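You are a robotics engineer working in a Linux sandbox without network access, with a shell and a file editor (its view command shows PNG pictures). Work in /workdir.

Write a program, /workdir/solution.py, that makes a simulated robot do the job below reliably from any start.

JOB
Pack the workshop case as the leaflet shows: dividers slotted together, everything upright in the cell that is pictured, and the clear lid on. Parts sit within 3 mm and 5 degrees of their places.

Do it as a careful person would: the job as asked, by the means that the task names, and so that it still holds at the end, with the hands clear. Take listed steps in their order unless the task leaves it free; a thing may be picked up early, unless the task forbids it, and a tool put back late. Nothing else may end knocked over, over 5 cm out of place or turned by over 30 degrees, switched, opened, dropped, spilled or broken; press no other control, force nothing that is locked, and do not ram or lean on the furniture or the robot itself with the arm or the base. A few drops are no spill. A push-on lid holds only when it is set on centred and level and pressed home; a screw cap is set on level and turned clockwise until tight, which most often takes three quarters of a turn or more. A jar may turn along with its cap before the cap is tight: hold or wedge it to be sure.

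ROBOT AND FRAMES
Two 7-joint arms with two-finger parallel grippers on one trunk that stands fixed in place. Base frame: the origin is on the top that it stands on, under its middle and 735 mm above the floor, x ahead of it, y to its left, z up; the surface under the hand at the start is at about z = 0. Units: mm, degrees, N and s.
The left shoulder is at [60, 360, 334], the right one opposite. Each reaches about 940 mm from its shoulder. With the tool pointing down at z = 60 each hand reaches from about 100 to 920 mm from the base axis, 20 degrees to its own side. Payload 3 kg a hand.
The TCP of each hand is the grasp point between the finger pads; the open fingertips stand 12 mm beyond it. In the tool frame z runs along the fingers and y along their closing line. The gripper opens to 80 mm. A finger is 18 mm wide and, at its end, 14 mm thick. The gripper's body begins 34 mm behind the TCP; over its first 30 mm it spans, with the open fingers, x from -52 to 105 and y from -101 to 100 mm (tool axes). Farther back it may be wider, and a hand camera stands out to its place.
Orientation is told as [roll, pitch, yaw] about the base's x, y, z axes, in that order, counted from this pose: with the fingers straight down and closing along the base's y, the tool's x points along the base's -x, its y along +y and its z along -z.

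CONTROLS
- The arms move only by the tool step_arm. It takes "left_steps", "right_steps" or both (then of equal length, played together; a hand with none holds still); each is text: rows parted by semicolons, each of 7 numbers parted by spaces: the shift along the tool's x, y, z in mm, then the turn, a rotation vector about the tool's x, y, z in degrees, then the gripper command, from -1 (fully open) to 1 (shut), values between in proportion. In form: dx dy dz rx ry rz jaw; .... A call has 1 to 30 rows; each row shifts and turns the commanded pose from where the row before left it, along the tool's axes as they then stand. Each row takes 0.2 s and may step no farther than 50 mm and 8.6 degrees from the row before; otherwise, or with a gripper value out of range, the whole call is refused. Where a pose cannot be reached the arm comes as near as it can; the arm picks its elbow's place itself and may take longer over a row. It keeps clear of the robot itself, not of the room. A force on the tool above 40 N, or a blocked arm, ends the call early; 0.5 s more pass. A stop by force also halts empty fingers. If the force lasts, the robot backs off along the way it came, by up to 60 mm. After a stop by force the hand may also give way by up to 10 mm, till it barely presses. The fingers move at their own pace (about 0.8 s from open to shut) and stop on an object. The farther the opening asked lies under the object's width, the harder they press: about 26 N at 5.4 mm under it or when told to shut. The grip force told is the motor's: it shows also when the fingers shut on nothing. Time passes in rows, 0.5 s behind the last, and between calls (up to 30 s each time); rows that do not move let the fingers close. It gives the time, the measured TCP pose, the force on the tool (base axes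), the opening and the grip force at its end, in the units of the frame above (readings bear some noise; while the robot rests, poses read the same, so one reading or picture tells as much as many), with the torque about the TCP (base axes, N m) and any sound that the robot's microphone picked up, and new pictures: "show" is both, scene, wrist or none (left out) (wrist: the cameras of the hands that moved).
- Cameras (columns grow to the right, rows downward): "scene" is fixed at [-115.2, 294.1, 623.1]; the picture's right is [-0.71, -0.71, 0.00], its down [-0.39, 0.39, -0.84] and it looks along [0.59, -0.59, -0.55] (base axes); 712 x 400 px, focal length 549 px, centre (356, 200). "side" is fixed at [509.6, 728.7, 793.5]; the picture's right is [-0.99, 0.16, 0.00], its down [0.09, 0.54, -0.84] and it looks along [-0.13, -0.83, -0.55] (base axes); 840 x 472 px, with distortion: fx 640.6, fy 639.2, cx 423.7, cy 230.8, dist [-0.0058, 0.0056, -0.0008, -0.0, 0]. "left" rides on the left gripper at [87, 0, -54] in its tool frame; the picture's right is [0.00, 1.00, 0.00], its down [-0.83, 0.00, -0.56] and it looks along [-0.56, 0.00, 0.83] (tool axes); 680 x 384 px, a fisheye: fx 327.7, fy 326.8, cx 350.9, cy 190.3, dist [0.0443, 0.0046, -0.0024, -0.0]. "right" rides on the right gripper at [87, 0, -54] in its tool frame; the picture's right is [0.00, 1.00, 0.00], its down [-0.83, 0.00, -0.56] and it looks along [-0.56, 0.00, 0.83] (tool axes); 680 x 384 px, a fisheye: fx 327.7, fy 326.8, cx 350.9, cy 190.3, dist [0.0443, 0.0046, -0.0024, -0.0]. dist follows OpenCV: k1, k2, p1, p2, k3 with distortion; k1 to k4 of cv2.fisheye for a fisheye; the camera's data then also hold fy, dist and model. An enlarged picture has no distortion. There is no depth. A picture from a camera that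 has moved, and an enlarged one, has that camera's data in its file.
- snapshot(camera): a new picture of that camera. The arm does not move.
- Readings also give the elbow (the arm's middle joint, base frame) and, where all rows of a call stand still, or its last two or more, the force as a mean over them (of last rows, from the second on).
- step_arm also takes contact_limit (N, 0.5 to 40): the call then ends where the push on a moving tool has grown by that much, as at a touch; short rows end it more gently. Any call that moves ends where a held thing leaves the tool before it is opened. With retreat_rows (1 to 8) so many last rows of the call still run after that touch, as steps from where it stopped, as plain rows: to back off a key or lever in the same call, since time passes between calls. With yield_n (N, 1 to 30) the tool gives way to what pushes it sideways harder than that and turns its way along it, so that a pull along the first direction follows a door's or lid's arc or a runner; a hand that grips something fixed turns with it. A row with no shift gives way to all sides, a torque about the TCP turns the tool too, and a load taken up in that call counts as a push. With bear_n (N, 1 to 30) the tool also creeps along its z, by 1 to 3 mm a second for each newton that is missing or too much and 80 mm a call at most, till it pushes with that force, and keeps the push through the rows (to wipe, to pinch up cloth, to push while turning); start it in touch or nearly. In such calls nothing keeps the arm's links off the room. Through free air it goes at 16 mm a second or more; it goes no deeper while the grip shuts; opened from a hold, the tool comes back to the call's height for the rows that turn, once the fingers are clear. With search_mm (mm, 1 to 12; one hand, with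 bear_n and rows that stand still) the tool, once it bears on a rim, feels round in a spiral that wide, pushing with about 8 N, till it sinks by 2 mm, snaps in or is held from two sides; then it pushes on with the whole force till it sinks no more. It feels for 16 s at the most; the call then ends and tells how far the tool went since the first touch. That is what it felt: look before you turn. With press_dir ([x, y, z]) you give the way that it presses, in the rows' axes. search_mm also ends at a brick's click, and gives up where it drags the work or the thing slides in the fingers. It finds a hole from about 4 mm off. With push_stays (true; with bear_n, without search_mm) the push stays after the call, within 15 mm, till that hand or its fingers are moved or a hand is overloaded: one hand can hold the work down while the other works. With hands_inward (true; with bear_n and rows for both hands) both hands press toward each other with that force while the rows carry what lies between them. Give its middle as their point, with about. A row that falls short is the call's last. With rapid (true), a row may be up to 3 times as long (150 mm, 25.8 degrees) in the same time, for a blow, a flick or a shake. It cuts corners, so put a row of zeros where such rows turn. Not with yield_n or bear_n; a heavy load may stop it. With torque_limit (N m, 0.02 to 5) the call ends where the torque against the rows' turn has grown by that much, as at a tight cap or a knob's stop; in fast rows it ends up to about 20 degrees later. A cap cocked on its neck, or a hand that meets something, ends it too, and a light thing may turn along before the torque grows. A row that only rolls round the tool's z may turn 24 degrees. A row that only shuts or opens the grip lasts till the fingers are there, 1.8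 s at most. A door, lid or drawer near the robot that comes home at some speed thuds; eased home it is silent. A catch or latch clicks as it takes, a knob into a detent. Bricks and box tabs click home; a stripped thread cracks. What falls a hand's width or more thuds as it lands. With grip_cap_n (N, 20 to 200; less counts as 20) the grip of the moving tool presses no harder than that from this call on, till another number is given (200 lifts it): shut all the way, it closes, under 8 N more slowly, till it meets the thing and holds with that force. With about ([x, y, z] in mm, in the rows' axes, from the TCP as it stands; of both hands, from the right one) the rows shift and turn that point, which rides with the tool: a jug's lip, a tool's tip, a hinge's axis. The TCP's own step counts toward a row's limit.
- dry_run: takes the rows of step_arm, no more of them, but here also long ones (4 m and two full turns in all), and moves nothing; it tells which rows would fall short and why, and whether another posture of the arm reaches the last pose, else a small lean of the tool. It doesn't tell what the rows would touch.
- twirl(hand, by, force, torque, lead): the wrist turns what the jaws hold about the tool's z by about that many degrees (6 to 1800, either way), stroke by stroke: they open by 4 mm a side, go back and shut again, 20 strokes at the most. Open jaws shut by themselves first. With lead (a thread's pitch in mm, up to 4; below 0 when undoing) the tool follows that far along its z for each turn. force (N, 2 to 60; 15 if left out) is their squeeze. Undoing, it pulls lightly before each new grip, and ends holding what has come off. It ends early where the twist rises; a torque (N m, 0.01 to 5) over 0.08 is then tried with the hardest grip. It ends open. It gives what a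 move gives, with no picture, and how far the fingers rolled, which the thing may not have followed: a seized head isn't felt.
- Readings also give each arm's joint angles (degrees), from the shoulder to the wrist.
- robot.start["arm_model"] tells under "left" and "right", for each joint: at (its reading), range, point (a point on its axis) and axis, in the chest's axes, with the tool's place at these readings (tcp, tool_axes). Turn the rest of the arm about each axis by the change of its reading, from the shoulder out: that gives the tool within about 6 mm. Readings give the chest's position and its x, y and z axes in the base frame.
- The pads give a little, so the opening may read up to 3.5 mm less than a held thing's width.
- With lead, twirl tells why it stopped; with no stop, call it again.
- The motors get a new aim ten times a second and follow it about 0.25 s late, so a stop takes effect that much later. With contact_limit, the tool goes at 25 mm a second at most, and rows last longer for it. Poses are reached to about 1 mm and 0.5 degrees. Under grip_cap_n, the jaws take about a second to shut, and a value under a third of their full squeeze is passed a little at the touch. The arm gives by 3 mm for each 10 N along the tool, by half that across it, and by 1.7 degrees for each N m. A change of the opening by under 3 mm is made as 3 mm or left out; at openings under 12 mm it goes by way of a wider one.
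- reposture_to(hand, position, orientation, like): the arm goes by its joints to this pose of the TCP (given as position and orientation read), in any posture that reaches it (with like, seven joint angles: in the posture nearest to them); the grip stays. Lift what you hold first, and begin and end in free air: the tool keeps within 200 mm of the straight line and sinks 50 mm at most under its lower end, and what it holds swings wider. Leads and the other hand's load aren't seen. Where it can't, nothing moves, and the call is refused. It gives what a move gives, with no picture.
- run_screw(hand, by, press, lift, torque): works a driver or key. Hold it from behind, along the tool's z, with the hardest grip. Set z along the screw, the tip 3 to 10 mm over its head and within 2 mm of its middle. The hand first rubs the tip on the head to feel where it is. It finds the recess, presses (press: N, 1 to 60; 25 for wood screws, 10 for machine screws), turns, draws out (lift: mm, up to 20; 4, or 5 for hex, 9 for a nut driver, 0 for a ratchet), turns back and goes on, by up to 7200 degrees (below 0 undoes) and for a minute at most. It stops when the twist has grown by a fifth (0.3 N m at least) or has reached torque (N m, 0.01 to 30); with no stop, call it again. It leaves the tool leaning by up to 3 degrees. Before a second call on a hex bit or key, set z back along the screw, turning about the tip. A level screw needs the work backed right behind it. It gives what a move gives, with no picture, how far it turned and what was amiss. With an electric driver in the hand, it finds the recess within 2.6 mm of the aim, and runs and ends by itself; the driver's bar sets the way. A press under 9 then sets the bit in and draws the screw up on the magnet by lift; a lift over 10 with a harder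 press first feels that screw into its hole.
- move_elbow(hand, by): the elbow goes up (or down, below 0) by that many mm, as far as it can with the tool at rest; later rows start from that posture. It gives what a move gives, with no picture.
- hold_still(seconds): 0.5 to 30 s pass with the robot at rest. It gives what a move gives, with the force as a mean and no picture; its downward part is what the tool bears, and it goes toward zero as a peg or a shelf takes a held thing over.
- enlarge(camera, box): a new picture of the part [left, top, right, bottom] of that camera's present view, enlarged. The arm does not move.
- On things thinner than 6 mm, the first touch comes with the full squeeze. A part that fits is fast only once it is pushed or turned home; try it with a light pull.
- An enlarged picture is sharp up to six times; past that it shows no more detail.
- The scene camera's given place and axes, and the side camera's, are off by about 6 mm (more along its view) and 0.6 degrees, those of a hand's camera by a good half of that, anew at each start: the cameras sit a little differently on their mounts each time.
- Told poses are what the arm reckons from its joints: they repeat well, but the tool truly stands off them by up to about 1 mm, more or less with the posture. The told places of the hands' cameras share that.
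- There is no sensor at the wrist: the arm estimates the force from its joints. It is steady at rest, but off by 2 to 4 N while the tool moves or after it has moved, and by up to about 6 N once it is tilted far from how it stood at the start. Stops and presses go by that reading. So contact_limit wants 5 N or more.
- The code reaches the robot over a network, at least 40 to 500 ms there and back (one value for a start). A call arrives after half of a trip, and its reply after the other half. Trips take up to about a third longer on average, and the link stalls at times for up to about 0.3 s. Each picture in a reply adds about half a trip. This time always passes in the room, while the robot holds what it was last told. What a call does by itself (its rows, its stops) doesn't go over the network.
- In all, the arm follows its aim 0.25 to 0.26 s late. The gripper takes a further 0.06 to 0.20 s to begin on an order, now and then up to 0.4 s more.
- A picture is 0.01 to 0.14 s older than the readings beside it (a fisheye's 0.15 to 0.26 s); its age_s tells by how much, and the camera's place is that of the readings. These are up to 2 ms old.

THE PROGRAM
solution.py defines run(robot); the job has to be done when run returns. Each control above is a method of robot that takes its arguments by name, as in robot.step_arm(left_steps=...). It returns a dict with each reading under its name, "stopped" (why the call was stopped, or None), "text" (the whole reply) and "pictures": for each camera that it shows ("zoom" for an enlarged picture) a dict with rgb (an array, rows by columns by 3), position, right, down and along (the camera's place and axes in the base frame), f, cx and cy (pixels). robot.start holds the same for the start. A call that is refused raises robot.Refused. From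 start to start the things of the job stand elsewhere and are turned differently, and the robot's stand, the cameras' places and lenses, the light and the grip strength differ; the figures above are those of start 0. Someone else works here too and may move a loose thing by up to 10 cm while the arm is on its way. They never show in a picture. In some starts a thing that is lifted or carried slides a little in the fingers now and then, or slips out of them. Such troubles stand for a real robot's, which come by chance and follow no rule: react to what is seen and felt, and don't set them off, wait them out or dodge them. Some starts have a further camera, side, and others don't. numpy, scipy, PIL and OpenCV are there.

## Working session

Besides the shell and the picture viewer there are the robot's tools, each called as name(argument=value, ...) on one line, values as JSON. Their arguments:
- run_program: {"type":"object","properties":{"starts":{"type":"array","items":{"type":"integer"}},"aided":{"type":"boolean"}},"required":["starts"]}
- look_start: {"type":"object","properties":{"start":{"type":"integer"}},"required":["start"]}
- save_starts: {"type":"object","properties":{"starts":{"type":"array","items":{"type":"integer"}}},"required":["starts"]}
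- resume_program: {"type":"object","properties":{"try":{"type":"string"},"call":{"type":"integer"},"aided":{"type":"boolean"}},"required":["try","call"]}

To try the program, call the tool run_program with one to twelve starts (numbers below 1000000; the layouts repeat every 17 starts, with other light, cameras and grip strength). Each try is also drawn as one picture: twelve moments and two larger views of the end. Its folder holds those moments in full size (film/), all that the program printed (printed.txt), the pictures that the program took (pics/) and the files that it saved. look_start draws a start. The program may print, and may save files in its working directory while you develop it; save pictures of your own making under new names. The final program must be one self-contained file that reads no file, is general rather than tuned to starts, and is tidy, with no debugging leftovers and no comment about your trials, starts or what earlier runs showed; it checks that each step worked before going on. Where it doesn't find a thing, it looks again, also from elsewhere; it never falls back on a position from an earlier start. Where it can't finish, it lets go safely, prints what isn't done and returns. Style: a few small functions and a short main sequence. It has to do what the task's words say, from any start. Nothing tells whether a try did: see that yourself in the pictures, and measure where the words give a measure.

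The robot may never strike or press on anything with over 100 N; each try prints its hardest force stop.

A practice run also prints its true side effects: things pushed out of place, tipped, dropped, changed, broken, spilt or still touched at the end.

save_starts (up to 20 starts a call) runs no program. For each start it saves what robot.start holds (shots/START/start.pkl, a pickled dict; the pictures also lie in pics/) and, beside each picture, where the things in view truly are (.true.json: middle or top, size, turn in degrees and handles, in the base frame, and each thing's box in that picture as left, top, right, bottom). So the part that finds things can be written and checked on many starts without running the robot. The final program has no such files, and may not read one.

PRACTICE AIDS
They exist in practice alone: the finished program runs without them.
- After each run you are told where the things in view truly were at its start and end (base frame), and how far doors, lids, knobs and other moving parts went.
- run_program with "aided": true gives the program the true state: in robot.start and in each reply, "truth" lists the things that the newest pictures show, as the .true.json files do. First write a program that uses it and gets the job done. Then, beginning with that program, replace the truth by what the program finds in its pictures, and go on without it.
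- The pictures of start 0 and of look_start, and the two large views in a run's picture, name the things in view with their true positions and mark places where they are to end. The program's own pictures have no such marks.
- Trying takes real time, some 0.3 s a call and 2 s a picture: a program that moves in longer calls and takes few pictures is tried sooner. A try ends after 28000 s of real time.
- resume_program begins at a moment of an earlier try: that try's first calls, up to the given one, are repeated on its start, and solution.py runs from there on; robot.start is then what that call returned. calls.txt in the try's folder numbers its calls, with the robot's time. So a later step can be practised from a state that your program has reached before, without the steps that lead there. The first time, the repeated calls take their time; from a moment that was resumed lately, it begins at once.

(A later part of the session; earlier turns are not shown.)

```bash
cd /workdir && ls && wc -l src/* && cat mk.sh tort.sh && cat src/1_things.py
```

```text
__pycache__
body.py
cs.py
d1.py
drops.py
ed.py
fitdev.py
h1.py
h10.py
h11.py
h2.py
h3.py
h4.py
h5.py
h6.py
h7.py
h8.py
h9.py
he0.npy
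k2.py
kin.py
la.sh
lg.sh
lib.py
lq.sh
m1.py
m2.py
m3.py
m4.py
m5.py
m6.py
m7.py
mc.py
mk.sh
mont.py
ortho.py
ov.py
pics
refit.py
runs
shots
sizes.py
slips.py
solution.py
src
src_v1
src_v2
start0
strip.py
summ.py
t1.py
t2.py
t3.py
tb.sh
tort.sh
v
  282 src/1_things.py
  234 src/2_vision.py
  168 src/3_arm.py
  101 src/4_plan.py
  581 src/5_job.py
   82 src/9_debug.py
 1448 total
#!/bin/bash
cd /workdir
if [ "$1" = final ]; then cat src/[1-5]_*.py | grep -v "^ *note(" > solution.py; else cat src/[1-5]_*.py src/9_debug.py > solution.py; fi
python3 -m py_compile solution.py; wc -l solution.py
#!/bin/bash
# usage: tort.sh 'DROPS dict' LAST [lo hi]
cd /workdir
cat src/[1-5]_*.py src/9_debug.py v/torture.py > solution.py
echo "DROPS = $1; LAST = $2; SPAN = (${3:-.15}, ${4:-.95})" >> solution.py
python3 -m py_compile solution.py; wc -l solution.py
"""Pack the workshop case as its leaflet shows.

Lengths are in mm, angles in degrees, poses are 4x4 matrices in the base frame.
Things are found by fitting their outlines to pictures from the hand cameras.
"""
from collections import namedtuple
from copy import copy
from itertools import chain, permutations, product
from operator import itemgetter

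import cv2
import numpy as np
from numpy.linalg import inv, norm
from scipy import fft
from scipy.ndimage import gaussian_filter1d
from scipy.optimize import least_squares
from scipy.spatial.transform import Rotation

BOARD = 8           # height of the work board
WALL = -700         # y of the wall to the right
CASE_DEPTH = 28     # from the case's rim down to its floor
PITCH = 56          # from one cell to the next
CASE_DISTANCE = 285  # nearer to the robot than this, the hands hardly get at the case
DOWN = np.diag([-1., 1., -1., 1.])
DICE = np.random.default_rng(0)


class Trouble(Exception):
    """A step did not work."""


# ---------------------------------------------------------------- geometry

def frame(x=0, y=0, z=0, roll=0, lean=0, yaw=0):
    pose = np.eye(4)
    pose[:3, :3] = Rotation.from_euler('xyz', [roll, lean, yaw], degrees=True).as_matrix()
    pose[:3, 3] = x, y, z
    return pose


def figures(pose):
    """The six numbers from which frame() builds this pose."""
    return np.r_[pose[:3, 3], Rotation.from_matrix(pose[:3, :3]).as_euler('xyz', degrees=True)]


def apply(pose, points):
    return points @ np.swapaxes(pose[..., :3, :3], -1, -2) + pose[..., None, :3, 3]


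def raised(pose, by):
    return frame(z=by) @ pose


def backed(tool, by):
    """The tool's pose so far back along the steepest line that runs between its fingers."""
    up = np.cross(tool[:3, 1], np.cross((0, 0, 1), tool[:3, 1]))
    return frame(*by * up / norm(up)) @ tool


def slant(pose):
    return np.degrees(np.arccos(np.clip(pose[2, 2], -1, 1)))


QUARTER_TURNS = np.array([frame(0, 0, 0, roll, lean, yaw) for yaw in range(0, 360, 90)
                          for roll, lean in ((0, 0), (90, 0), (180, 0), (270, 0), (0, 90), (0, 270))])


# ---------------------------------------------------------------- things

def line(start, end, normal, count):
    """Points of an edge, each with the direction that leads off the thing's face."""
    share = (np.arange(count)[:, None] + .5) / count
    return np.c_[(1 - share) * start + share * end, np.tile(normal, (count, 1))]


def rectangle(length, width, x=0, z=0, out=1, spacing=3):
    a, b = length / 2, width / 2
    along, across = max(3, int(length / spacing)), max(3, int(width / spacing))
    keep = min(a - 1.5, a * .95), max(b - 1.5, b * .5)
    return np.vstack([edge for s in (-1, 1) for edge in (
        line((x - keep[0], s * b, z), (x + keep[0], s * b, z), (0, s * out, 0), along),
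        line((x + s * a, -keep[1], z), (x + s * a, keep[1], z), (s * out, 0, 0), across))])


def circle(diameter, out=1, start=0, end=360):
    angle = np.radians(np.arange(start + 3, end, 6))
    radial = np.c_[np.cos(angle), np.sin(angle), 0 * angle]
    return np.c_[radial * diameter / 2, radial * out]


def surface(size, drum=False):
    """A skin all over a box or a drum. Each row: a point, its outward direction times its share, its kind."""
    faces = []
    for axis, side in product(range(3), (-1, 1)):
        ticks = [(np.arange(n) + .5) / n - .5 for n in np.maximum(np.array(size) // 5, 2)]
        ticks[axis] = side / 2
        spots = np.stack(np.meshgrid(*ticks), -1).reshape(-1, 3)
        normals = np.tile(np.eye(3)[axis] * side * np.prod(size) / size[axis] / len(spots), (len(spots), 1))
        if drum and axis < 2:
            angle = np.pi / 2 * (axis + 1 - side + spots[:, 1 - axis])
            spots[:, :2] = np.c_[np.cos(angle), np.sin(angle)] / 2
            normals[:, :2] = spots[:, :2] * norm(normals[0]) * np.pi / 2
        face = np.c_[(spots - (0, 0, .5)) * size, normals / 2000, np.zeros(len(spots))]
        faces.append(face[norm(spots[:, :2], axis=1) < (.51 if drum else 1)])
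    return np.vstack(faces)


def seam(edges):
    """A skin along the edges of a level face: points just inside are of the first kind, just outside of the second."""
    return np.vstack([np.c_[edges[:, :3] + (2.6 * kind - 1.3) * edges[:, 3:],
                            np.tile((0, 0, 1 / len(edges), kind), (len(edges), 1))] for kind in (0, 1)])


def hue(degrees, saturation):
    """A tint: turns a picture into a map in which faces of this colour are bright."""
    def tint(rgb):
        h, s, v = cv2.split(cv2.cvtColor(rgb, cv2.COLOR_RGB2HSV))
        off = np.abs((h - degrees + 180) % 360 - 180)
        return v * np.clip(2 - off / 14, 0, 1) * np.clip(5 * s / saturation - 3, 0, 1)
    return tint


def blend(*weights):
    return lambda rgb: rgb @ np.float32(weights)


def brightness(rgb):
    return rgb.max(-1)


WOOD, GREEN = blend(1, .3, -.3), hue(147, .68)


class Thing:
    """A rigid thing. Its pose is the middle of its top, with x along its length.

    tint, edges: how it is found when it stands upright; skin: how it is found when it has fallen.
    symmetry: the least turn after which it is the same again.
    blocks: its solid parts as (x, y, length, width, top, corner radius, slope).
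    offsets, depths, turns: where along it, how far down and in which directions it may be gripped.
    """
    pose = place = flat = None
    astray = False      # it has fallen, or is not known to stand upright

    def __init__(self, name, size, tint, edges, symmetry, skin=None, blocks=None, offsets=(0,), depths=(12,)):
        self.name, self.size, self.tint, self.edges, self.skin = name, size, tint, edges, skin
        self.symmetry, self.round, self.coloured = symmetry, symmetry < 90, symmetry <= 90
        self.blocks = blocks or [(0, 0, *size[:2], 0, size[0] / 2 * self.round, 0)]
        self.width, self.thin, self.small = self.blocks[0][3], min(size) == 3, size[0] < 60
        self.sheet, self.offsets, self.depths = size[2] <= 3, offsets, depths
        self.turns = np.arange(0, 360, min(symmetry, 90) if self.small else 180)
        self.whole, self.shift = self, frame()

    def corners(self, margin=0):
        """The corners of the top, in the thing's own frame."""
        return np.array([(x * (self.size[0] / 2 + margin), y * (self.size[1] / 2 + margin), self.edges[:, 2].min())
                         for x, y in product((-1, 1), repeat=2)])

    def box(self, pose):
        """What cannot be seen through when the thing has this pose: the pose of its middle, and its size."""
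        height = -self.blocks[-1][4] or self.size[2]
        return pose @ frame(z=-height / 2), (*self.blocks[0][2:4], height)

    def at(self, pose):
        """This thing as it would be at another pose."""
        other = copy(self)
        other.pose = pose
        return other

    def stand_in(self, turn, offsets, depths):
        """An upright box that stands for this thing with another side up, to plan a grip with."""
        size = tuple((np.abs(turn[:3, :3].T) @ self.size).round(1))
        other = Thing(self.name, size, self.tint, rectangle(*size[:2]), 360, None, None, offsets, depths)
        other.whole, other.shift = self.whole, frame(z=-self.size[2] / 2) @ turn @ frame(z=size[2] / 2)
        other.small, other.turns = False, np.array([0, 180])
        return other if self.pose is None else other.at(self.pose @ other.shift)


def cell(column, row, top):
    """A pose in the case: columns count from the left, row 1 is the far one, -1 the near one."""
    return frame((column - 1.5) * PITCH, row * PITCH / 2, top - CASE_DEPTH)


def make_case():
    rim = np.vstack([rectangle(232.9, 120.8), rectangle(221, 109, out=-1)])
    walls = [wall for s in (-1, 1) for wall in (
        (0, s * 59.5, 241, 10, 0, 0, 0), (s * 115.5, 0, 10, 129, 0, 0, 0))]
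    return Thing('case', (241, 129, 34), WOOD, rim, 180, None, walls + [(0, 0, 241, 129, -CASE_DEPTH, 0, 0)])


def make_divider(name, length, notches, notched_edge, offsets):
    """notched_edge is 1 where the notches are cut into the top edge, -1 where into the bottom edge."""
    def outline(width, count):
        return [edge for s in (-1, 1) for edge in (
            line((-length / 2, s * width / 2, 0), (length / 2, s * width / 2, 0), (0, s, 0), 24),
            line((s * length / 2, 1 - width / 2, 0), (s * length / 2, width / 2 - 1, 0), (s, 0, 0), count))]

    sides, gaps = rectangle(length, 3), notches if notched_edge > 0 else ()
    edges = [sides[[all(abs(x - gap) > 4 for gap in gaps) for x in sides[:, 0]]]]
    for s in (-1, 1):
        edges.append(line((s * length / 2, -.8, 0), (s * length / 2, .8, 0), (s, 0, 0), 9))
        edges += [line((x - s * 2.1, -.8, -1.2), (x - s * 2.1, .8, -1.2), (s, 0, 0), 3) for x in gaps]
    divider = Thing(name, (length, 3, 28), WOOD, np.vstack(edges), 180, seam(np.vstack(outline(3, 4))),
                    None, offsets, (16,))
    cuts = [line((x - s * 1.7, 2 * notched_edge, 0), (x - s * 1.7, 13 * notched_edge, 0), (s, 0, 0), 3 // len(notches))
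            for x, s in product(notches, (-1, 1))]
    divider.flat = divider.stand_in(frame(roll=90), np.arange(length / 2 - 6, 30, -4), (3,))
    divider.flat.skin, divider.flat.turns = seam(np.vstack(outline(28, 10) + cuts)), np.array([0])
    return divider


def make_cube(name, tint):
    return Thing(name, (50, 50, 46), tint, rectangle(49.6, 49.6), 90, surface((50, 50, 46)), None, (0, 8, -8), (14, 9))


def make_tub(name, tint):
    cap = surface((50, 50, 9), drum=True)
    return Thing(name, (50, 50, 45), tint, circle(49.3), 15, cap[cap[:, 5] >= 0], depths=(14, 9))


def make_roll(name, tint):
    edges, skin = np.vstack([circle(49.1), circle(28.6, out=-1)[::2]]), surface((50, 50, 22), drum=True)
    skin[:, 6] = norm(skin[:, :2], axis=1) < 14
    skin[:, 3:5] *= .5
    return Thing(name, (50, 50, 22), tint, edges, 15, skin, depths=(8,))


def make_timer():
    across = np.array([np.cos(np.radians(198)), np.sin(np.radians(198)), 0])
    dial = np.vstack([circle(40), circle(33.4, -1, 96, 192), line((0, 5, 0), (0, 15, 0), (-1, 0, 0), 15),
                      line(5 * across, 15 * across, np.cross(across, (0, 0, 1)), 15)])
    skin = surface((50, 50, 40))
    skin[:, 6] = norm(skin[:, :3], axis=1) < 20
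    return Thing('timer', (50, 50, 40), blend(0, .5, .5), dial, 360, skin, None, (0, 8, -8), (12, 9))


def make_lid():
    outline = np.vstack([rectangle(79.4, 13.4, spacing=1.5), rectangle(241, 129, z=-24, out=-1, spacing=5)])
    handle = surface((80, 14, 24))
    return Thing('lid', (241, 129, 57), blend(0, -.3, -.7), outline, 180, handle[handle[:, 5] >= 0],
                 [(0, 0, 80, 14, 0, 0, 0), (0, 0, 241, 129, -24, 0, 0)], (0, 14, 28), (18,))


def make_parts():
    """What goes into the case, in the leaflet's order, each with its place in the case."""
    plan = [
        (make_divider('long divider', 226, (-PITCH, 0, PITCH), 1, (28, -28)), frame()),
        *[(make_divider('short divider', 114, (0,), -1, (24, 30, -28)), frame(x, yaw=90)) for x in (-PITCH, 0, PITCH)],
        (make_cube('pink cube', hue(320, .3)), cell(0, 1, 46)),
        (make_cube('yellow cube', hue(57, .65)), cell(1, 1, 46)),
        (make_cube('green cube', GREEN), cell(2, 1, 46)),
        (make_cube('blue cube', hue(223, .72)), cell(3, 1, 46)),
        (make_tub('pin tub', hue(26, .66)), cell(0, -1, 45)),
        (make_timer(), cell(1, -1, 40)),
        (make_roll('red roll', hue(358, .55)), cell(2, -1, 22)),
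        (make_tub('magnet tub', hue(262, .42)), cell(3, -1, 45)),
        (make_roll('green roll', GREEN), cell(2, -1, 44)),
        (make_lid(), frame(z=49))]
    for part, place in plan:
        part.place = place
    return [part for part, _ in plan]


def make_leaflet():
    """The leaflet leans back from its foot, whose middle is its pose; x leads away from the robot."""
    slope, edges = np.tan(np.radians(70)), []
    for inset, out in ((0, 1), (7, -1), (9, 1)):    # the paper's edge and both sides of a printed line
        edges.append(line((inset / slope, -200, inset), (inset / slope, 200, inset), (-out, 0, 0), 50))
        for z, s in product((25, 55, 85), (-1, 1)):
            y = s * (210 - inset)
            edges.append(line((z / slope - 6, y, z), (z / slope + 6, y, z), (0, s * out, 0), 8))
    return Thing('leaflet', (0, 420, -BOARD), blend(1, .5, -.5), np.vstack(edges), 360, None,
                 [(51, 0, 102, 420, 140, 0, slope), (152, 0, 100, 420, 280, 0, 0)])


def make_room():
    """What never moves: the wall, the right arm's pedestal and the workplace next to this one."""
    room = Thing('room', (0, 0, 0), None, None, 360, None, [
        (400, 0, 1000, 1600, BOARD, 0, 0), (400, WALL - 100, 1000, 200, 2000, 0, 0),
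        (60, -360, 204, 204, 500, 102, 0), (400, 213, 500, 400, 115, 0, 0)])
    room.pose = frame()
    return room
```

```bash
cd /workdir && cat src/2_vision.py
```

```text
# ---------------------------------------------------------------- vision

# How far the six figures of a pose may be off when a fit begins.
STANDING = np.array([4, 4, .4, .15, .15, 4])        # a thing on the board
ROUGHLY = np.array([5, 5, 5, 1, 1, 3])              # the same, seen by a camera that is not yet calibrated
HELD = np.array([2, 2, 2, 1, 1, 2])                 # a small part in the fingers
HELD_LEVEL = np.array([1.5, 1, 1, .05, .3, 1])      # a long part in the fingers
LOOSELY = np.array([2, 2, 3, 2, 2, 3])              # a part that was let go in the case


def camera_pose(picture):
    pose = frame(*picture['position'])
    axes = np.c_[picture['right'], picture['down'], picture['along']]
    pose[:3, :3] = Rotation.from_matrix(axes).as_matrix()
    return pose


class View:
    """A picture without distortion, and where its camera stood."""

    def __init__(self, picture, mount, boxes):
        self.camera = camera_pose(picture) @ mount
        self.rgb = cv2.GaussianBlur(np.float32(picture['rgb']) / 255, (0, 0), .6)
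        self.f, self.centre = picture['f'], np.array([picture['cx'], picture['cy']])
        self.cover(boxes)

    def project(self, points):
        """The pixels of these points, and how many pixels a millimetre spans there."""
        local = (points - self.camera[:3, 3]) @ self.camera[:3, :3]
        scale = self.f / np.maximum(local[..., 2], 1)
        return self.centre + local[..., :2] * scale[..., None], scale

    def past(self, boxes, points):
        """Whether the camera sees these points past all the boxes."""
        clear = np.full(points.shape[:-1], True)
        for pose, size in boxes:
            eye, ends = apply(inv(pose), self.camera[None, :3, 3]), apply(inv(pose), points)
            low, high = ((side * np.array(size) - eye) / (ends - eye) for side in (-.5, .5))
            clear &= np.minimum(low, high).max(-1) > np.minimum(np.maximum(low, high).min(-1), 1)
        return clear

    def cover(self, boxes):
        """Leave out the parts of the picture that these boxes hide."""
        rays = (np.mgrid[2:self.rgb.shape[1]:4, 2:self.rgb.shape[0]:4].transpose(1, 2, 0) - self.centre) / self.f
        free = self.past(boxes, apply(self.camera, 1000 * np.dstack([rays, np.ones(rays.shape[:2])])))
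        self.free = np.pad(free[1:-1, 1:-1], 1)

    def shows(self, pixels):
        cells = np.clip(pixels / 4, 0, np.array(self.free.shape) - 1).astype(int)
        return self.free[cells[..., 0], cells[..., 1]]

    def share(self, thing, pose):
        """How much of the thing's outline is in view."""
        return self.shows(self.project(apply(pose, thing.edges[:, :3]))[0]).mean()

    def edges(self, thing, pose, window):
        """Near each edge point of the thing: the innermost place where its face ends."""
        points, normals = apply(pose, thing.edges[:, :3]), thing.edges[:, 3:] @ pose[:3, :3].T
        pixels, scale = self.project(points)
        along = self.project(points + np.cross(pose[:3, 2], normals))[0] - pixels
        along /= norm(along, axis=1, keepdims=True) + 1e-9
        across = along[:, ::-1] * (1, -1)
        across *= np.sign(np.sum((self.project(points + normals)[0] - pixels) * across, 1))[:, None]
        limit = np.clip(window * scale, 1.5, 40)
        steps = np.arange(-limit.max() - 4, limit.max() + 4, .5)
        probes = pixels[:, None] + steps[:, None] * across[:, None]
        profile = np.mean([sample(self.rgb, probes + k * along[:, None]) for k in (-1.5, 0, 1.5)], 0)
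        change, rise = (gaussian_filter1d(p, 1.6, axis=1, order=1) for p in (profile, thing.tint(profile)))
        fall = np.where(np.reshape(thing.coloured, (-1, 1)), norm(change, axis=-1) - .002, -rise)
        before, here, after = fall[:, :-2], fall[:, 1:-1], fall[:, 2:]
        peak = (here >= before) & (here > after) & (np.abs(steps[1:-1]) < limit[:, None])
        peak &= (here > .002) & (here > .35 * np.max(here * peak, axis=1, keepdims=True))
        first = np.arange(len(points)), peak.argmax(1)
        bend = np.minimum((before - 2 * here + after)[first], -1e-9)
        offset = steps[1:-1][first[1]] + .25 * (before - after)[first] / bend
        seen = self.shows(pixels)
        return pixels + offset[:, None] * across, across, seen & peak.any(1), seen


def sample(image, pixels):
    return cv2.remap(image, np.float32(pixels), None, cv2.INTER_LINEAR, borderMode=cv2.BORDER_REPLICATE)


def fit(view, thing, pose, slack, window=3):
    """Fit the thing's edges, starting from pose; slack tells how far each of its figures may be off.

    Returns the pose and its support: the share of the edge points in view that agree with it,
    among those that run lengthwise or those that run across, whichever is less.
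    """
    def gaps(change):
        expected, scale = view.project(apply(pose @ frame(*change[:6]), thing.edges[:, :3]))
        return (np.sum((expected - pixels) * across, 1) + change[6]) / np.minimum(scale, 3)

    def misfit(change):
        gap = gaps(change)[hit] * 5 / window
        return np.r_[np.sign(gap) * np.sqrt(np.log1p(gap ** 2)), 2 * change / slack]

    change, slack = np.zeros(7), np.r_[slack, .3]
    for window in (window, max(window / 2, 1.4), 1.2, .8):
        pixels, across, hit, seen = view.edges(thing, pose @ frame(*change[:6]), window)
        change = least_squares(misfit, change, x_scale=slack, method='lm', max_nfev=150).x
    agree, ends = hit & (np.abs(gaps(change)) < .5), np.abs(thing.edges[:, 3]) > .7
    support = min(agree[group].sum() / max(seen[group].sum(), min(group.sum() / 4, 20)) for group in (ends, ~ends))
    return pose @ frame(*change[:6]), support


def depth_inside(block, pose, points):
    """How far the points lie inside a block's outline, and how high its top is at each."""
    x, y, length, width, top, radius, slope = block
    yaw = np.arctan2(pose[1, 0], pose[0, 0])
    dx, dy = points[..., 0] - pose[0, 3], points[..., 1] - pose[1, 3]
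    u, v = dx * np.cos(yaw) + dy * np.sin(yaw) - x, dy * np.cos(yaw) - dx * np.sin(yaw) - y
    outside = np.hypot(np.maximum(np.abs(u) - length / 2 + radius, 0),
                       np.maximum(np.abs(v) - width / 2 + radius, 0))
    return radius - outside, pose[2, 3] + top + slope * u


def outline_field(views, thing, grid, others):
    """The direction, as a complex number, in which the thing's tint falls off on a level grid."""
    field, nearest = np.zeros(grid.shape[:2], np.complex64), np.full(grid.shape[:2], np.inf)
    for view in views:
        pixels = view.project(grid)[0]
        plan = cv2.GaussianBlur(sample(thing.tint(view.rgb), pixels), (0, 0), .8)
        dx, dy = np.gradient(-plan)
        distance = norm(grid - view.camera[:3, 3], axis=-1)
        better = view.shows(pixels) & (distance < nearest)
        field[better] = ((dx + 1j * dy) / (np.hypot(dx, dy) + .015))[better]
        nearest[better] = distance[better]
    for other in others:
        field[depth_inside((0, 0, *other.size[:2], 0, 0, 0), other.pose, grid)[0] > -3] = 0
    return field


def search(views, thing, middle, span, top, yaws=None, others=()):
    """The level pose, within span of the middle and at this height, at which the thing's outline matches best."""
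    radius = norm(thing.edges[:, :2], axis=1).max()
    if yaws is None:
        yaws = [0] if thing.round else np.arange(0, thing.symmetry, min(5, 90 / radius))
    span = np.broadcast_to(span, 2).astype(int)
    xs, ys = (m + fft.ifftshift(np.arange(n) - n // 2) for m, n in
              zip(middle, [fft.next_fast_len(int(2 * (s + radius + 3))) for s in span]))
    spectra = {}
    for z in np.unique(thing.edges[:, 2]):
        grid = np.stack(np.meshgrid(np.sort(xs), np.sort(ys), top + z, indexing='ij'), -1)[:, :, 0]
        spectra[z] = fft.fft2(fft.ifftshift(outline_field(views, thing, grid, others)))
    allowed = np.outer(np.abs(xs - middle[0]) <= span[0], np.abs(ys - middle[1]) <= span[1])
    best, pose = -np.inf, None
    for yaw in yaws:
        total = 0
        for z, spectrum in spectra.items():
            edges = thing.edges[thing.edges[:, 2] == z]
            points, normals = (edges[:, [0, 3]] + 1j * edges[:, [1, 4]]).T * np.exp(1j * np.radians(yaw))
            kernel = np.zeros_like(spectrum)
            np.add.at(kernel, (np.int_(points.real.round()), np.int_(points.imag.round())), normals)
            total = total + spectrum * fft.fft2(kernel).conj()
        score = fft.ifft2(total).real * allowed / len(thing.edges)
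        i, j = np.unravel_index(score.argmax(), score.shape)
        if score[i, j] > best:
            best, pose = score[i, j], frame(xs[i], ys[j], top, yaw=yaw)
    return pose, best


def evidence(view, thing, wood, boxes):
    """How much each pixel speaks for the thing's two kinds of skin. Colours count relative to the case's wood."""
    r, g, b = np.moveaxis(view.rgb / wood, -1, 0)
    if thing.thin:
        pale = np.clip(r + g - 1.7, 0, 1) * (g < 1.35 * r) * (b < 1.35 * g) * (b > .8 * g)
        votes = np.dstack([pale, -pale])
    else:
        grey = (b > 1.3 * r) & (b < 2 * g) & (g * g < 1.1 * r * b)
        own = thing.tint(view.rgb) > .5 * brightness(view.rgb)
        votes = np.where(np.dstack([own, ~own] if thing.coloured else [grey & (g < .7), grey & (g > 1)]), 1, -.4)
    pixels, unknown = np.mgrid[:r.shape[1], :r.shape[0]].T, copy(view)
    unknown.cover(boxes)
    return np.float32(votes * (view.shows(pixels) & unknown.shows(pixels))[..., None])


def guesses(view, votes, count=7000):
    """Random poses, roughly level, that lie behind the pixels which speak for a thing."""
    spots = np.argwhere(votes[..., 0] > .5)[:, ::-1]
    pixels = DICE.choice(spots, count) if len(spots) else np.tile(view.centre, (count, 1))
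    rays = np.c_[(pixels - view.centre) / view.f, np.ones(count)] @ view.camera[:3, :3].T
    poses = np.tile(np.eye(4), (count, 1, 1))
    poses[:, :3, 3] = view.camera[:3, 3] + rays * (DICE.uniform(BOARD, 80, (count, 1)) - view.camera[2, 3]) / rays[:, 2:]
    angles = np.c_[DICE.normal(0, .25, (count, 2)), DICE.uniform(0, 2 * np.pi, count)]
    poses[:, :3, :3] = Rotation.from_euler('xyz', angles).as_matrix()
    return poses


def climb(rate, poses, keep, size, step):
    """Take the best poses and improve each by random changes that move a thing of this size by about a step."""
    scores, tries = rate(poses), 600 // keep
    best = np.argsort(-scores)[:keep]
    poses, scores = poses[best], scores[best]
    reach = np.r_[1 + np.divide(size, 100), 2 / np.hypot(np.roll(size, 1), np.roll(size, 2))]
    for _ in range(25):
        moves = DICE.normal(size=(keep * tries, 6)) * DICE.uniform(.1, 1.5, (keep * tries, 1)) * step * reach
        changes = np.tile(np.eye(4), (len(moves), 1, 1))
        changes[:, :3, 3], changes[:, :3, :3] = moves[:, :3], Rotation.from_rotvec(moves[:, 3:]).as_matrix()
        new = np.repeat(poses, tries, 0) @ changes
        new_scores = rate(new)
        best = new_scores.reshape(keep, tries).argmax(1) + tries * np.arange(keep)
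        better = new_scores[best] > scores
        poses[better], scores[better] = new[best][better], new_scores[best][better]
    return poses, scores


def hunt(views, thing, wood, boxes, area):
    """The pose, with any side up, at which the thing's skin agrees best with the views, and how well it does."""
    def rate(poses):
        poses = np.float32(poses)
        points, normals = apply(poses, skin[:, :3]), skin[:, 3:6] @ np.swapaxes(poses[:, :3, :3], 1, 2)
        total = 0
        for view, votes in zip(views, blurred):
            toward = np.float32(view.camera[:3, 3] - poses[:, :3, 3])
            facing = np.maximum(normals @ (toward / norm(toward, axis=1, keepdims=True))[..., None], 0)
            total = total + np.sum(facing * kinds * sample(votes, view.project(points)[0]), (1, 2))
        outside = norm(poses[:, :2, 3] - np.clip(poses[:, :2, 3], area.min(0), area.max(0)), axis=1)
        sunken = np.maximum(BOARD - points[..., 2].min(1), 0)
        return total / len(views) + .01 * poses[:, 2, 2] - .02 * (outside + sunken)

    middle = (thing.skin[:, :3].min(0) + thing.skin[:, :3].max(0)) / 2
    skin, kinds = np.float32(thing.skin[:, :6] - np.r_[middle, 0, 0, 0]), np.eye(2)[np.int_(thing.skin[:, 6])]
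    maps = [evidence(view, thing, wood, boxes) for view in views]
    poses = np.vstack([guesses(view, votes) for view, votes in zip(views, maps)])
    for step, keep in ((6, 600), (4, 200), (2.5, 60), (1.5, 20), (.8, 8), (.4, 3)):
        blurred = [cv2.GaussianBlur(votes, (0, 0), .4 * step * view.f / view.camera[2, 3])
                   for view, votes in zip(views, maps)]
        if keep in (60, 8):
            poses = (poses[:, None] @ QUARTER_TURNS).reshape(-1, 4, 4)
        poses, scores = climb(rate, poses, keep, thing.box(frame())[1], step)
    return poses[scores.argmax()] @ frame(*-middle), scores.max()
```

```bash
cd /workdir && cat src/3_arm.py
```

```text
# ---------------------------------------------------------------- arms

def hand_points():
    """Points on the hand in the tool frame: x, y, z, the finger they ride on, the room they need."""
    points = [(x, side * y, z, side, 1.5)
              for side, x, z in product((-1, 1), (-9, 0, 9), (12, 8, 4, 0, -6, -15, -25))
              for y in np.linspace(0, np.interp(z, (-25, -6), (26, 14)), 5)]
    shell = [(side * x, y, z) for side in (-1, 1) for x, z in ((19, -34), (30, -52), (30, -95), (20, -135))
             for y in np.linspace(-101, 101, 15)]
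    shell += [(x, y, z) for x, z in ((-52, -45), (-52, -80), (-38, -45), (105, -58), (86, -41), (70, -62))
              for y in (-17, 0, 17)]
    shell += [(46 * np.cos(a), 46 * np.sin(a), z) for a in np.radians(range(0, 360, 45))
              for z in (-110, -170, -230, -280)]
    return np.vstack([points, np.c_[shell, np.tile((0, 4), (len(shell), 1))]])


HAND = hand_points()


def headroom(poses, gap, obstacles, caution=1):
    """How far the hand could sink from each of these poses before it comes too near to anything."""
    points = apply(poses, HAND[:, :3] + np.outer(HAND[:, 3], (0, gap / 2, 0)))
    margin, room = HAND[:, 4] * caution, np.full(poses.shape[:-2], np.inf)
    for thing in obstacles:
        for block in thing.blocks:
            inside, top = depth_inside(block, thing.pose, points)
            over = np.where(inside > -margin, points[..., 2] - top - margin * (1 + block[-1]), np.inf)
            room = np.minimum(room, over.min(-1))
    return room


def rows_between(start, end, jaw, step):
    turn = Rotation.from_matrix(start[:3, :3].T @ end[:3, :3]).as_rotvec(degrees=True)
    shift = start[:3, :3].T @ (end[:3, 3] - start[:3, 3])
    count = max(1, int(np.ceil(max(norm(shift) / step, norm(turn) / 8))))
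    back = [Rotation.from_rotvec(-turn * i / count, degrees=True) for i in range(count)]
    return [' '.join(f'{v:.3f}' for v in (*b.apply(shift) / count, *turn / count, jaw)) for b in back]


class Arm:
    def __init__(self, robot, side, shoulder, headings, rest, open_air, outlooks, meeting):
        self.robot, self.side, self.headings, self.outlooks = robot, side, headings, outlooks
        self.shoulder, self.rest, self.open_air = np.array(shoulder), rest @ DOWN, np.array(open_air)
        self.meeting = meeting          # where it holds a divider out to the other hand
        self.gap, self.mount, self.calibrated = 80, np.eye(4), False
        self.load = self.grip = None    # the thing held, and its pose in the tool frame
        self.read(robot.start)
        self.lens = robot.start['pictures'][side]
        self.eye = inv(self.pose) @ camera_pose(self.lens)

    def read(self, reply):
        self.pose = frame(*reply[self.side + '_position'], *reply[self.side + '_orientation']) @ DOWN
        self.opening, self.joints = reply[self.side + '_finger_gap'], reply[self.side + '_joint angles']
        return reply.get('stopped')

    def heading(self, poses):
        """The way the hand leans, counted within the range that its wrist can turn."""
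        yaw = np.degrees(np.arctan2(-poses[..., 0, 1], poses[..., 1, 1]))
        middle = np.mean(self.headings)
        return (yaw - middle + 180) % 360 - 180 + middle

    def reaches(self, poses):
        """Whether the wrist can be there: at a distance that the elbow allows, and clear of the other shoulder."""
        axis = poses[..., :3, 2]
        wrist = poses[..., :3, 3] - 207 * axis - self.shoulder
        along = np.sum(wrist * axis, -1)
        stretch = np.hypot(along, norm(wrist - along[..., None] * axis, axis=-1) - 88)
        heading = self.heading(poses)
        clear = norm(wrist - (0, -780 * np.sign(self.shoulder[1]), 0), axis=-1) > 242
        return clear & (stretch > 218) & (stretch < 695) & (heading > self.headings[0]) & (heading < self.headings[1])

    def move(self, *poses, step=45, **limits):
        """Go straight from pose to pose. Returns why the arm stopped early, or None."""
        poses = self.pose, *poses
        rows = [row for start, end in zip(poses, poses[1:])
                for row in rows_between(start, end, 1 - self.gap / 40, step)]
        for first in range(0, len(rows), 30):
            steps = {self.side + '_steps': ';'.join(rows[first:first + 30])}
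            stopped = self.read(self.robot.step_arm(**steps, **limits))
            if stopped:
                return stopped

    def go(self, *poses):
        stopped = self.move(*poses)
        if not stopped and norm((self.pose - poses[-1])[:3, 3]) > 3:    # it was pressing on something at first
            stopped = self.move(poses[-1])
        if self.load and not self.holds():
            raise Trouble(f'the {self.load.name} has left the hand')
        if stopped or norm((self.pose - poses[-1])[:3, 3]) > 6:
            raise Trouble(f'the {self.side} arm did not get where it should: {stopped or "out of reach"}')

    def touch_down(self, goal, further=3):
        """Sink to the goal and a little further, or until something is met. Returns how far above it the tool is."""
        if not self.move(backed(goal, 8), step=5, contact_limit=7):
            self.move(backed(goal, -further), step=1.5, contact_limit=7)
        return (self.pose - goal)[2, 3]

    def nearest_clear(self, pose, obstacles):
        """This pose, drawn toward open air until the arm reaches it and touches nothing."""
        for _ in range(60):
            if self.reaches(pose) and headroom(pose, self.opening, obstacles) > 0:
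                break
            away = self.open_air - pose[:3, 3]
            pose = frame(*4 * away / (norm(away) + 1e-9)) @ pose
        return pose

    def straighten(self):
        """Bring an elbow that has swung sideways back over the line from the shoulder to the wrist."""
        x, y, z, *angles = figures(self.pose @ DOWN).tolist()
        self.read(self.robot.reposture_to(hand=self.side, position=[x, y, z], orientation=angles,
                                          like=[0, -15, 0, 148, 0, 66, 0]))

    def travel(self, goal, obstacles, height=140):
        """Go up, over and down to the goal; toward the wall, with the elbow upright."""
        if self.side == 'right' and goal[1, 3] < WALL + 250 and abs(self.joints[2]) > 30:
            self.travel(frame(*self.open_air, lean=20) @ DOWN, obstacles)
            self.straighten()
        start, end = (np.r_[figures(p @ DOWN)[:5], self.heading(p)] for p in (self.pose, goal))
        start[2], end[2] = max(start[2], height), max(end[2], height)
        count = 2 + int(max(norm((end - start)[:3]) / 44, norm((end - start)[3:]) / 7.5))
        way = [self.nearest_clear(frame(*spot) @ DOWN, obstacles) for spot in np.linspace(start, end, count)]
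        self.go(raised(self.pose, np.clip(height - self.pose[2, 3], 0, 45)), *way,
                raised(goal, np.clip(height - goal[2, 3], 0, 25)), goal)

    def set_gap(self, gap):
        self.gap = gap
        self.move(self.pose)
        self.read(self.robot.hold_still(seconds=.5))

    def holds(self):
        return self.opening > .4 * self.load.width

    def grasp(self, thing, pose, grip):
        """Come down on the thing, which has this pose, and close the fingers on it."""
        goal = pose @ grip
        self.go(backed(goal, 45))
        if self.touch_down(goal, 3 * thing.sheet) > (1.8 if thing.sheet else 3):
            self.go(backed(goal, 45))
            raise Trouble(f'something is in the way of the {thing.name}')
        self.set_gap(0)
        self.load, self.grip = thing, inv(self.pose) @ pose
        self.grip[1, 3] = 0
        if not self.holds():
            raise Trouble(f'the fingers did not close on the {thing.name}')

    def release(self):
        self.set_gap(max(self.load.width + 7, 14))
        self.load = None
        self.go(raised(self.pose, 50))

    def look(self, points, at_load=False):
        """An enlarged picture from the hand's camera that takes in these points."""
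        self.read(self.robot.hold_still(seconds=.5))
        local = apply(inv(self.pose @ self.eye), points)
        slopes = np.clip(local[:, :2] / np.maximum(local[:, 2:], 1), -1.6, (1.6, .9))
        half = min(np.ptp(slopes, axis=0).max() * .53 + .1, 1.3)
        x, y = np.clip((slopes.min(0) + slopes.max(0)) / 2, (half - 1.35, -.55), (1.35 - half, .55))
        rays = np.array([(x - half, y), (x, y), (x + half, y)])
        radius = norm(rays, axis=1, keepdims=True) + 1e-9
        u, v = ((self.lens['cx'], self.lens['cy']) + 1.03 * self.lens['f'] * rays * np.arctan(radius) / radius).T
        box = [int(u[0]), int(v[1] - 5), int(u[2]), int(v[1] + 5)]
        hand = [(self.pose @ frame(z=-64), (42, 202, 60))]
        hand += [(self.pose @ frame(0, side * (self.opening / 2 + 10), -11), (18, 19, 46)) for side in (-1, 1)]
        if self.load and not at_load:
            hand.append(self.load.box(self.pose @ self.grip))
        return View(self.robot.enlarge(camera=self.side, box=box)['pictures']['zoom'], self.mount, hand)
```

```bash
cd /workdir && cat src/4_plan.py
```

```text
# ---------------------------------------------------------------- planning

Plan = namedtuple('Plan', 'arm grip twist gap')


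def grip_pose(lean, offset, depth):
    """The tool in a thing's frame, with the fingertips reaching depth below its top."""
    tip = 12 * np.cos(np.radians(lean)) + 9 * np.sin(np.radians(lean))
    return frame(offset, 0, tip - depth, lean=lean) @ DOWN


def out_of_reach(arm, poses):
    """No cost for poses that the arm reaches and can rise from, an endless one for the others."""
    return np.where(arm.reaches(poses) & arm.reaches(raised(poses, 55)), 0, np.inf)


def drop_heights(thing, target, grips, obstacles):
    """How far above the target the fingers have to let go so as to touch nothing. Only a cell guides a part down."""
    drop = np.maximum(-headroom(target @ grips, thing.width + 7, obstacles), 0)
    guided = thing.small and target[2, 3] - thing.size[2] > BOARD + 4
    return np.where(drop < (CASE_DEPTH + 4 if guided else 1 if thing is thing.whole else 2 if thing.sheet else 7), drop, np.inf)


def plan_grip(arms, thing, start, target, obstacles, variety=0):
    """The arm and the grip with which the thing is best taken at start to be left at the target, or None.

    With variety, a grip that is a little worse may be chosen: another one than that which did not work.
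    """
    ways = np.array(list(product(range(0, 53, 4), thing.offsets, thing.depths)))
    grips = np.array([frame(yaw=yaw) for yaw in thing.turns])[:, None] @ [grip_pose(*way) for way in ways]
    approaches = [(0, 12), (0, 6)]    # how far the hand is turned from the thing, and the fingers' play
    if thing.small and not thing.round:
        approaches += [(-7, 12), (7, 12)]
    picks = np.array([start @ frame(yaw=twist) @ grips for twist, _ in approaches])
    places = target @ grips

    pick_cost = np.array([
        np.where(headroom(poses, thing.width + play, obstacles) > 1.5, abs(twist) + 12 - play, np.inf)
        + 6 * (headroom(poses, thing.width + play, obstacles, caution=2.5) < 0)
        for poses, (twist, play) in zip(raised(picks, 4 * thing.sheet), approaches)])
    place_cost = .3 * drop_heights(thing, target, grips, obstacles) + variety * DICE.random(places.shape[:2])
    place_cost += .25 * np.abs(ways[:, 0] - 16) + .15 * np.abs(ways[:, 1]) + 4 * (ways[:, 1] < 0)
    place_cost += 2 * (thing.depths[0] - ways[:, 2])
    same = np.where((thing.turns[:, None] - thing.turns) % thing.symmetry == 0, 0, np.inf)

    best, plan = np.inf, None
    for rank, arm in enumerate(arms):
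        cost = ((pick_cost + out_of_reach(arm, picks))[:, :, None] + same[:, :, None] + 25 * rank
                + place_cost + out_of_reach(arm, places)
                + .03 * np.abs(arm.heading(picks)[:, :, None] - arm.heading(places)))
        if cost.min() < best:
            best, (k, i, _, way) = cost.min(), np.unravel_index(cost.argmin(), cost.shape)
            plan = Plan(arm, grips[i, way], approaches[k][0], thing.width + approaches[k][1])
    return plan


def plan_release(arm, target, obstacles):
    """The turn, of those that leave the held thing the same, in which it is best left at the target,
    and how far above the target it has to be let go; None if it cannot be left there."""
    turns = np.array([frame(yaw=yaw) for yaw in range(0, 360, arm.load.symmetry)])
    poses = target @ turns @ inv(arm.grip)
    drop = drop_heights(arm.load, target, turns @ inv(arm.grip), obstacles)
    cost = .3 * drop + out_of_reach(arm, poses) + .03 * np.abs(arm.heading(poses) - arm.heading(arm.pose))
    return (turns[cost.argmin()], drop[cost.argmin()]) if cost.min() < np.inf else None


def stand_ins(part):
    """What to take a fallen part for when it is gripped and set down, the best first.

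    A small part may be set on an edge from which it rocks upright, or else on another side than now.
    """
    if part.thin:
        offsets = np.arange(6 - part.size[0] / 2, part.size[0] / 2 - 5, 4)
        return [part.stand_in(frame(roll=90), offsets, (3,)) if slant(part.pose) > 50 else
                part.stand_in(frame(), offsets, part.depths)]
    if not part.small:
        return [part]
    ranked = []
    for spin, side, tilt in product(range(0, 90, 15 if part.round else 90), QUARTER_TURNS, (0, 15, -15, 28, -28)):
        turn = frame(yaw=spin) @ side @ frame(lean=tilt)
        pose = part.pose @ turn
        if abs(pose[2, 1]) < .55 and slant(pose) < 80 and not (tilt and slant(side) > 45):
            middle = np.abs(turn[:3, 2]) @ part.size / 2
            depths = middle + np.array((5, 0) if part.round and slant(turn) > 5 else (3, -3, -9, -14))
            cost = 10 * slant(side) + abs(tilt) + slant(pose) / 2 + 100 * abs(pose[2, 1])
            ranked.append((cost, part.stand_in(turn, (0,), depths[depths > 7])))
    return [stand_in for _, stand_in in sorted(ranked, key=itemgetter(0))]


def plan_handover(arms, divider, seat, obstacles):
    """For a divider that lies flat: a grip by its edges, and one by its faces for the other hand; or None."""
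    for giver, taker in permutations(arms):
        give = plan_grip([giver], divider.flat, divider.pose @ divider.flat.shift, giver.meeting, obstacles)
        if give:
            upright = frame(*giver.meeting[:3, 3], roll=90, yaw=figures(giver.meeting)[5])
            hand = Thing('hand', (44, 134, 0), None, None, 360).at(upright @ frame(give.grip[0, 3], 101, 101, roll=-90))
            take = plan_grip([taker], divider, upright @ inv(divider.flat.shift), seat, [hand, *obstacles])
            if take:
                return give, take
```

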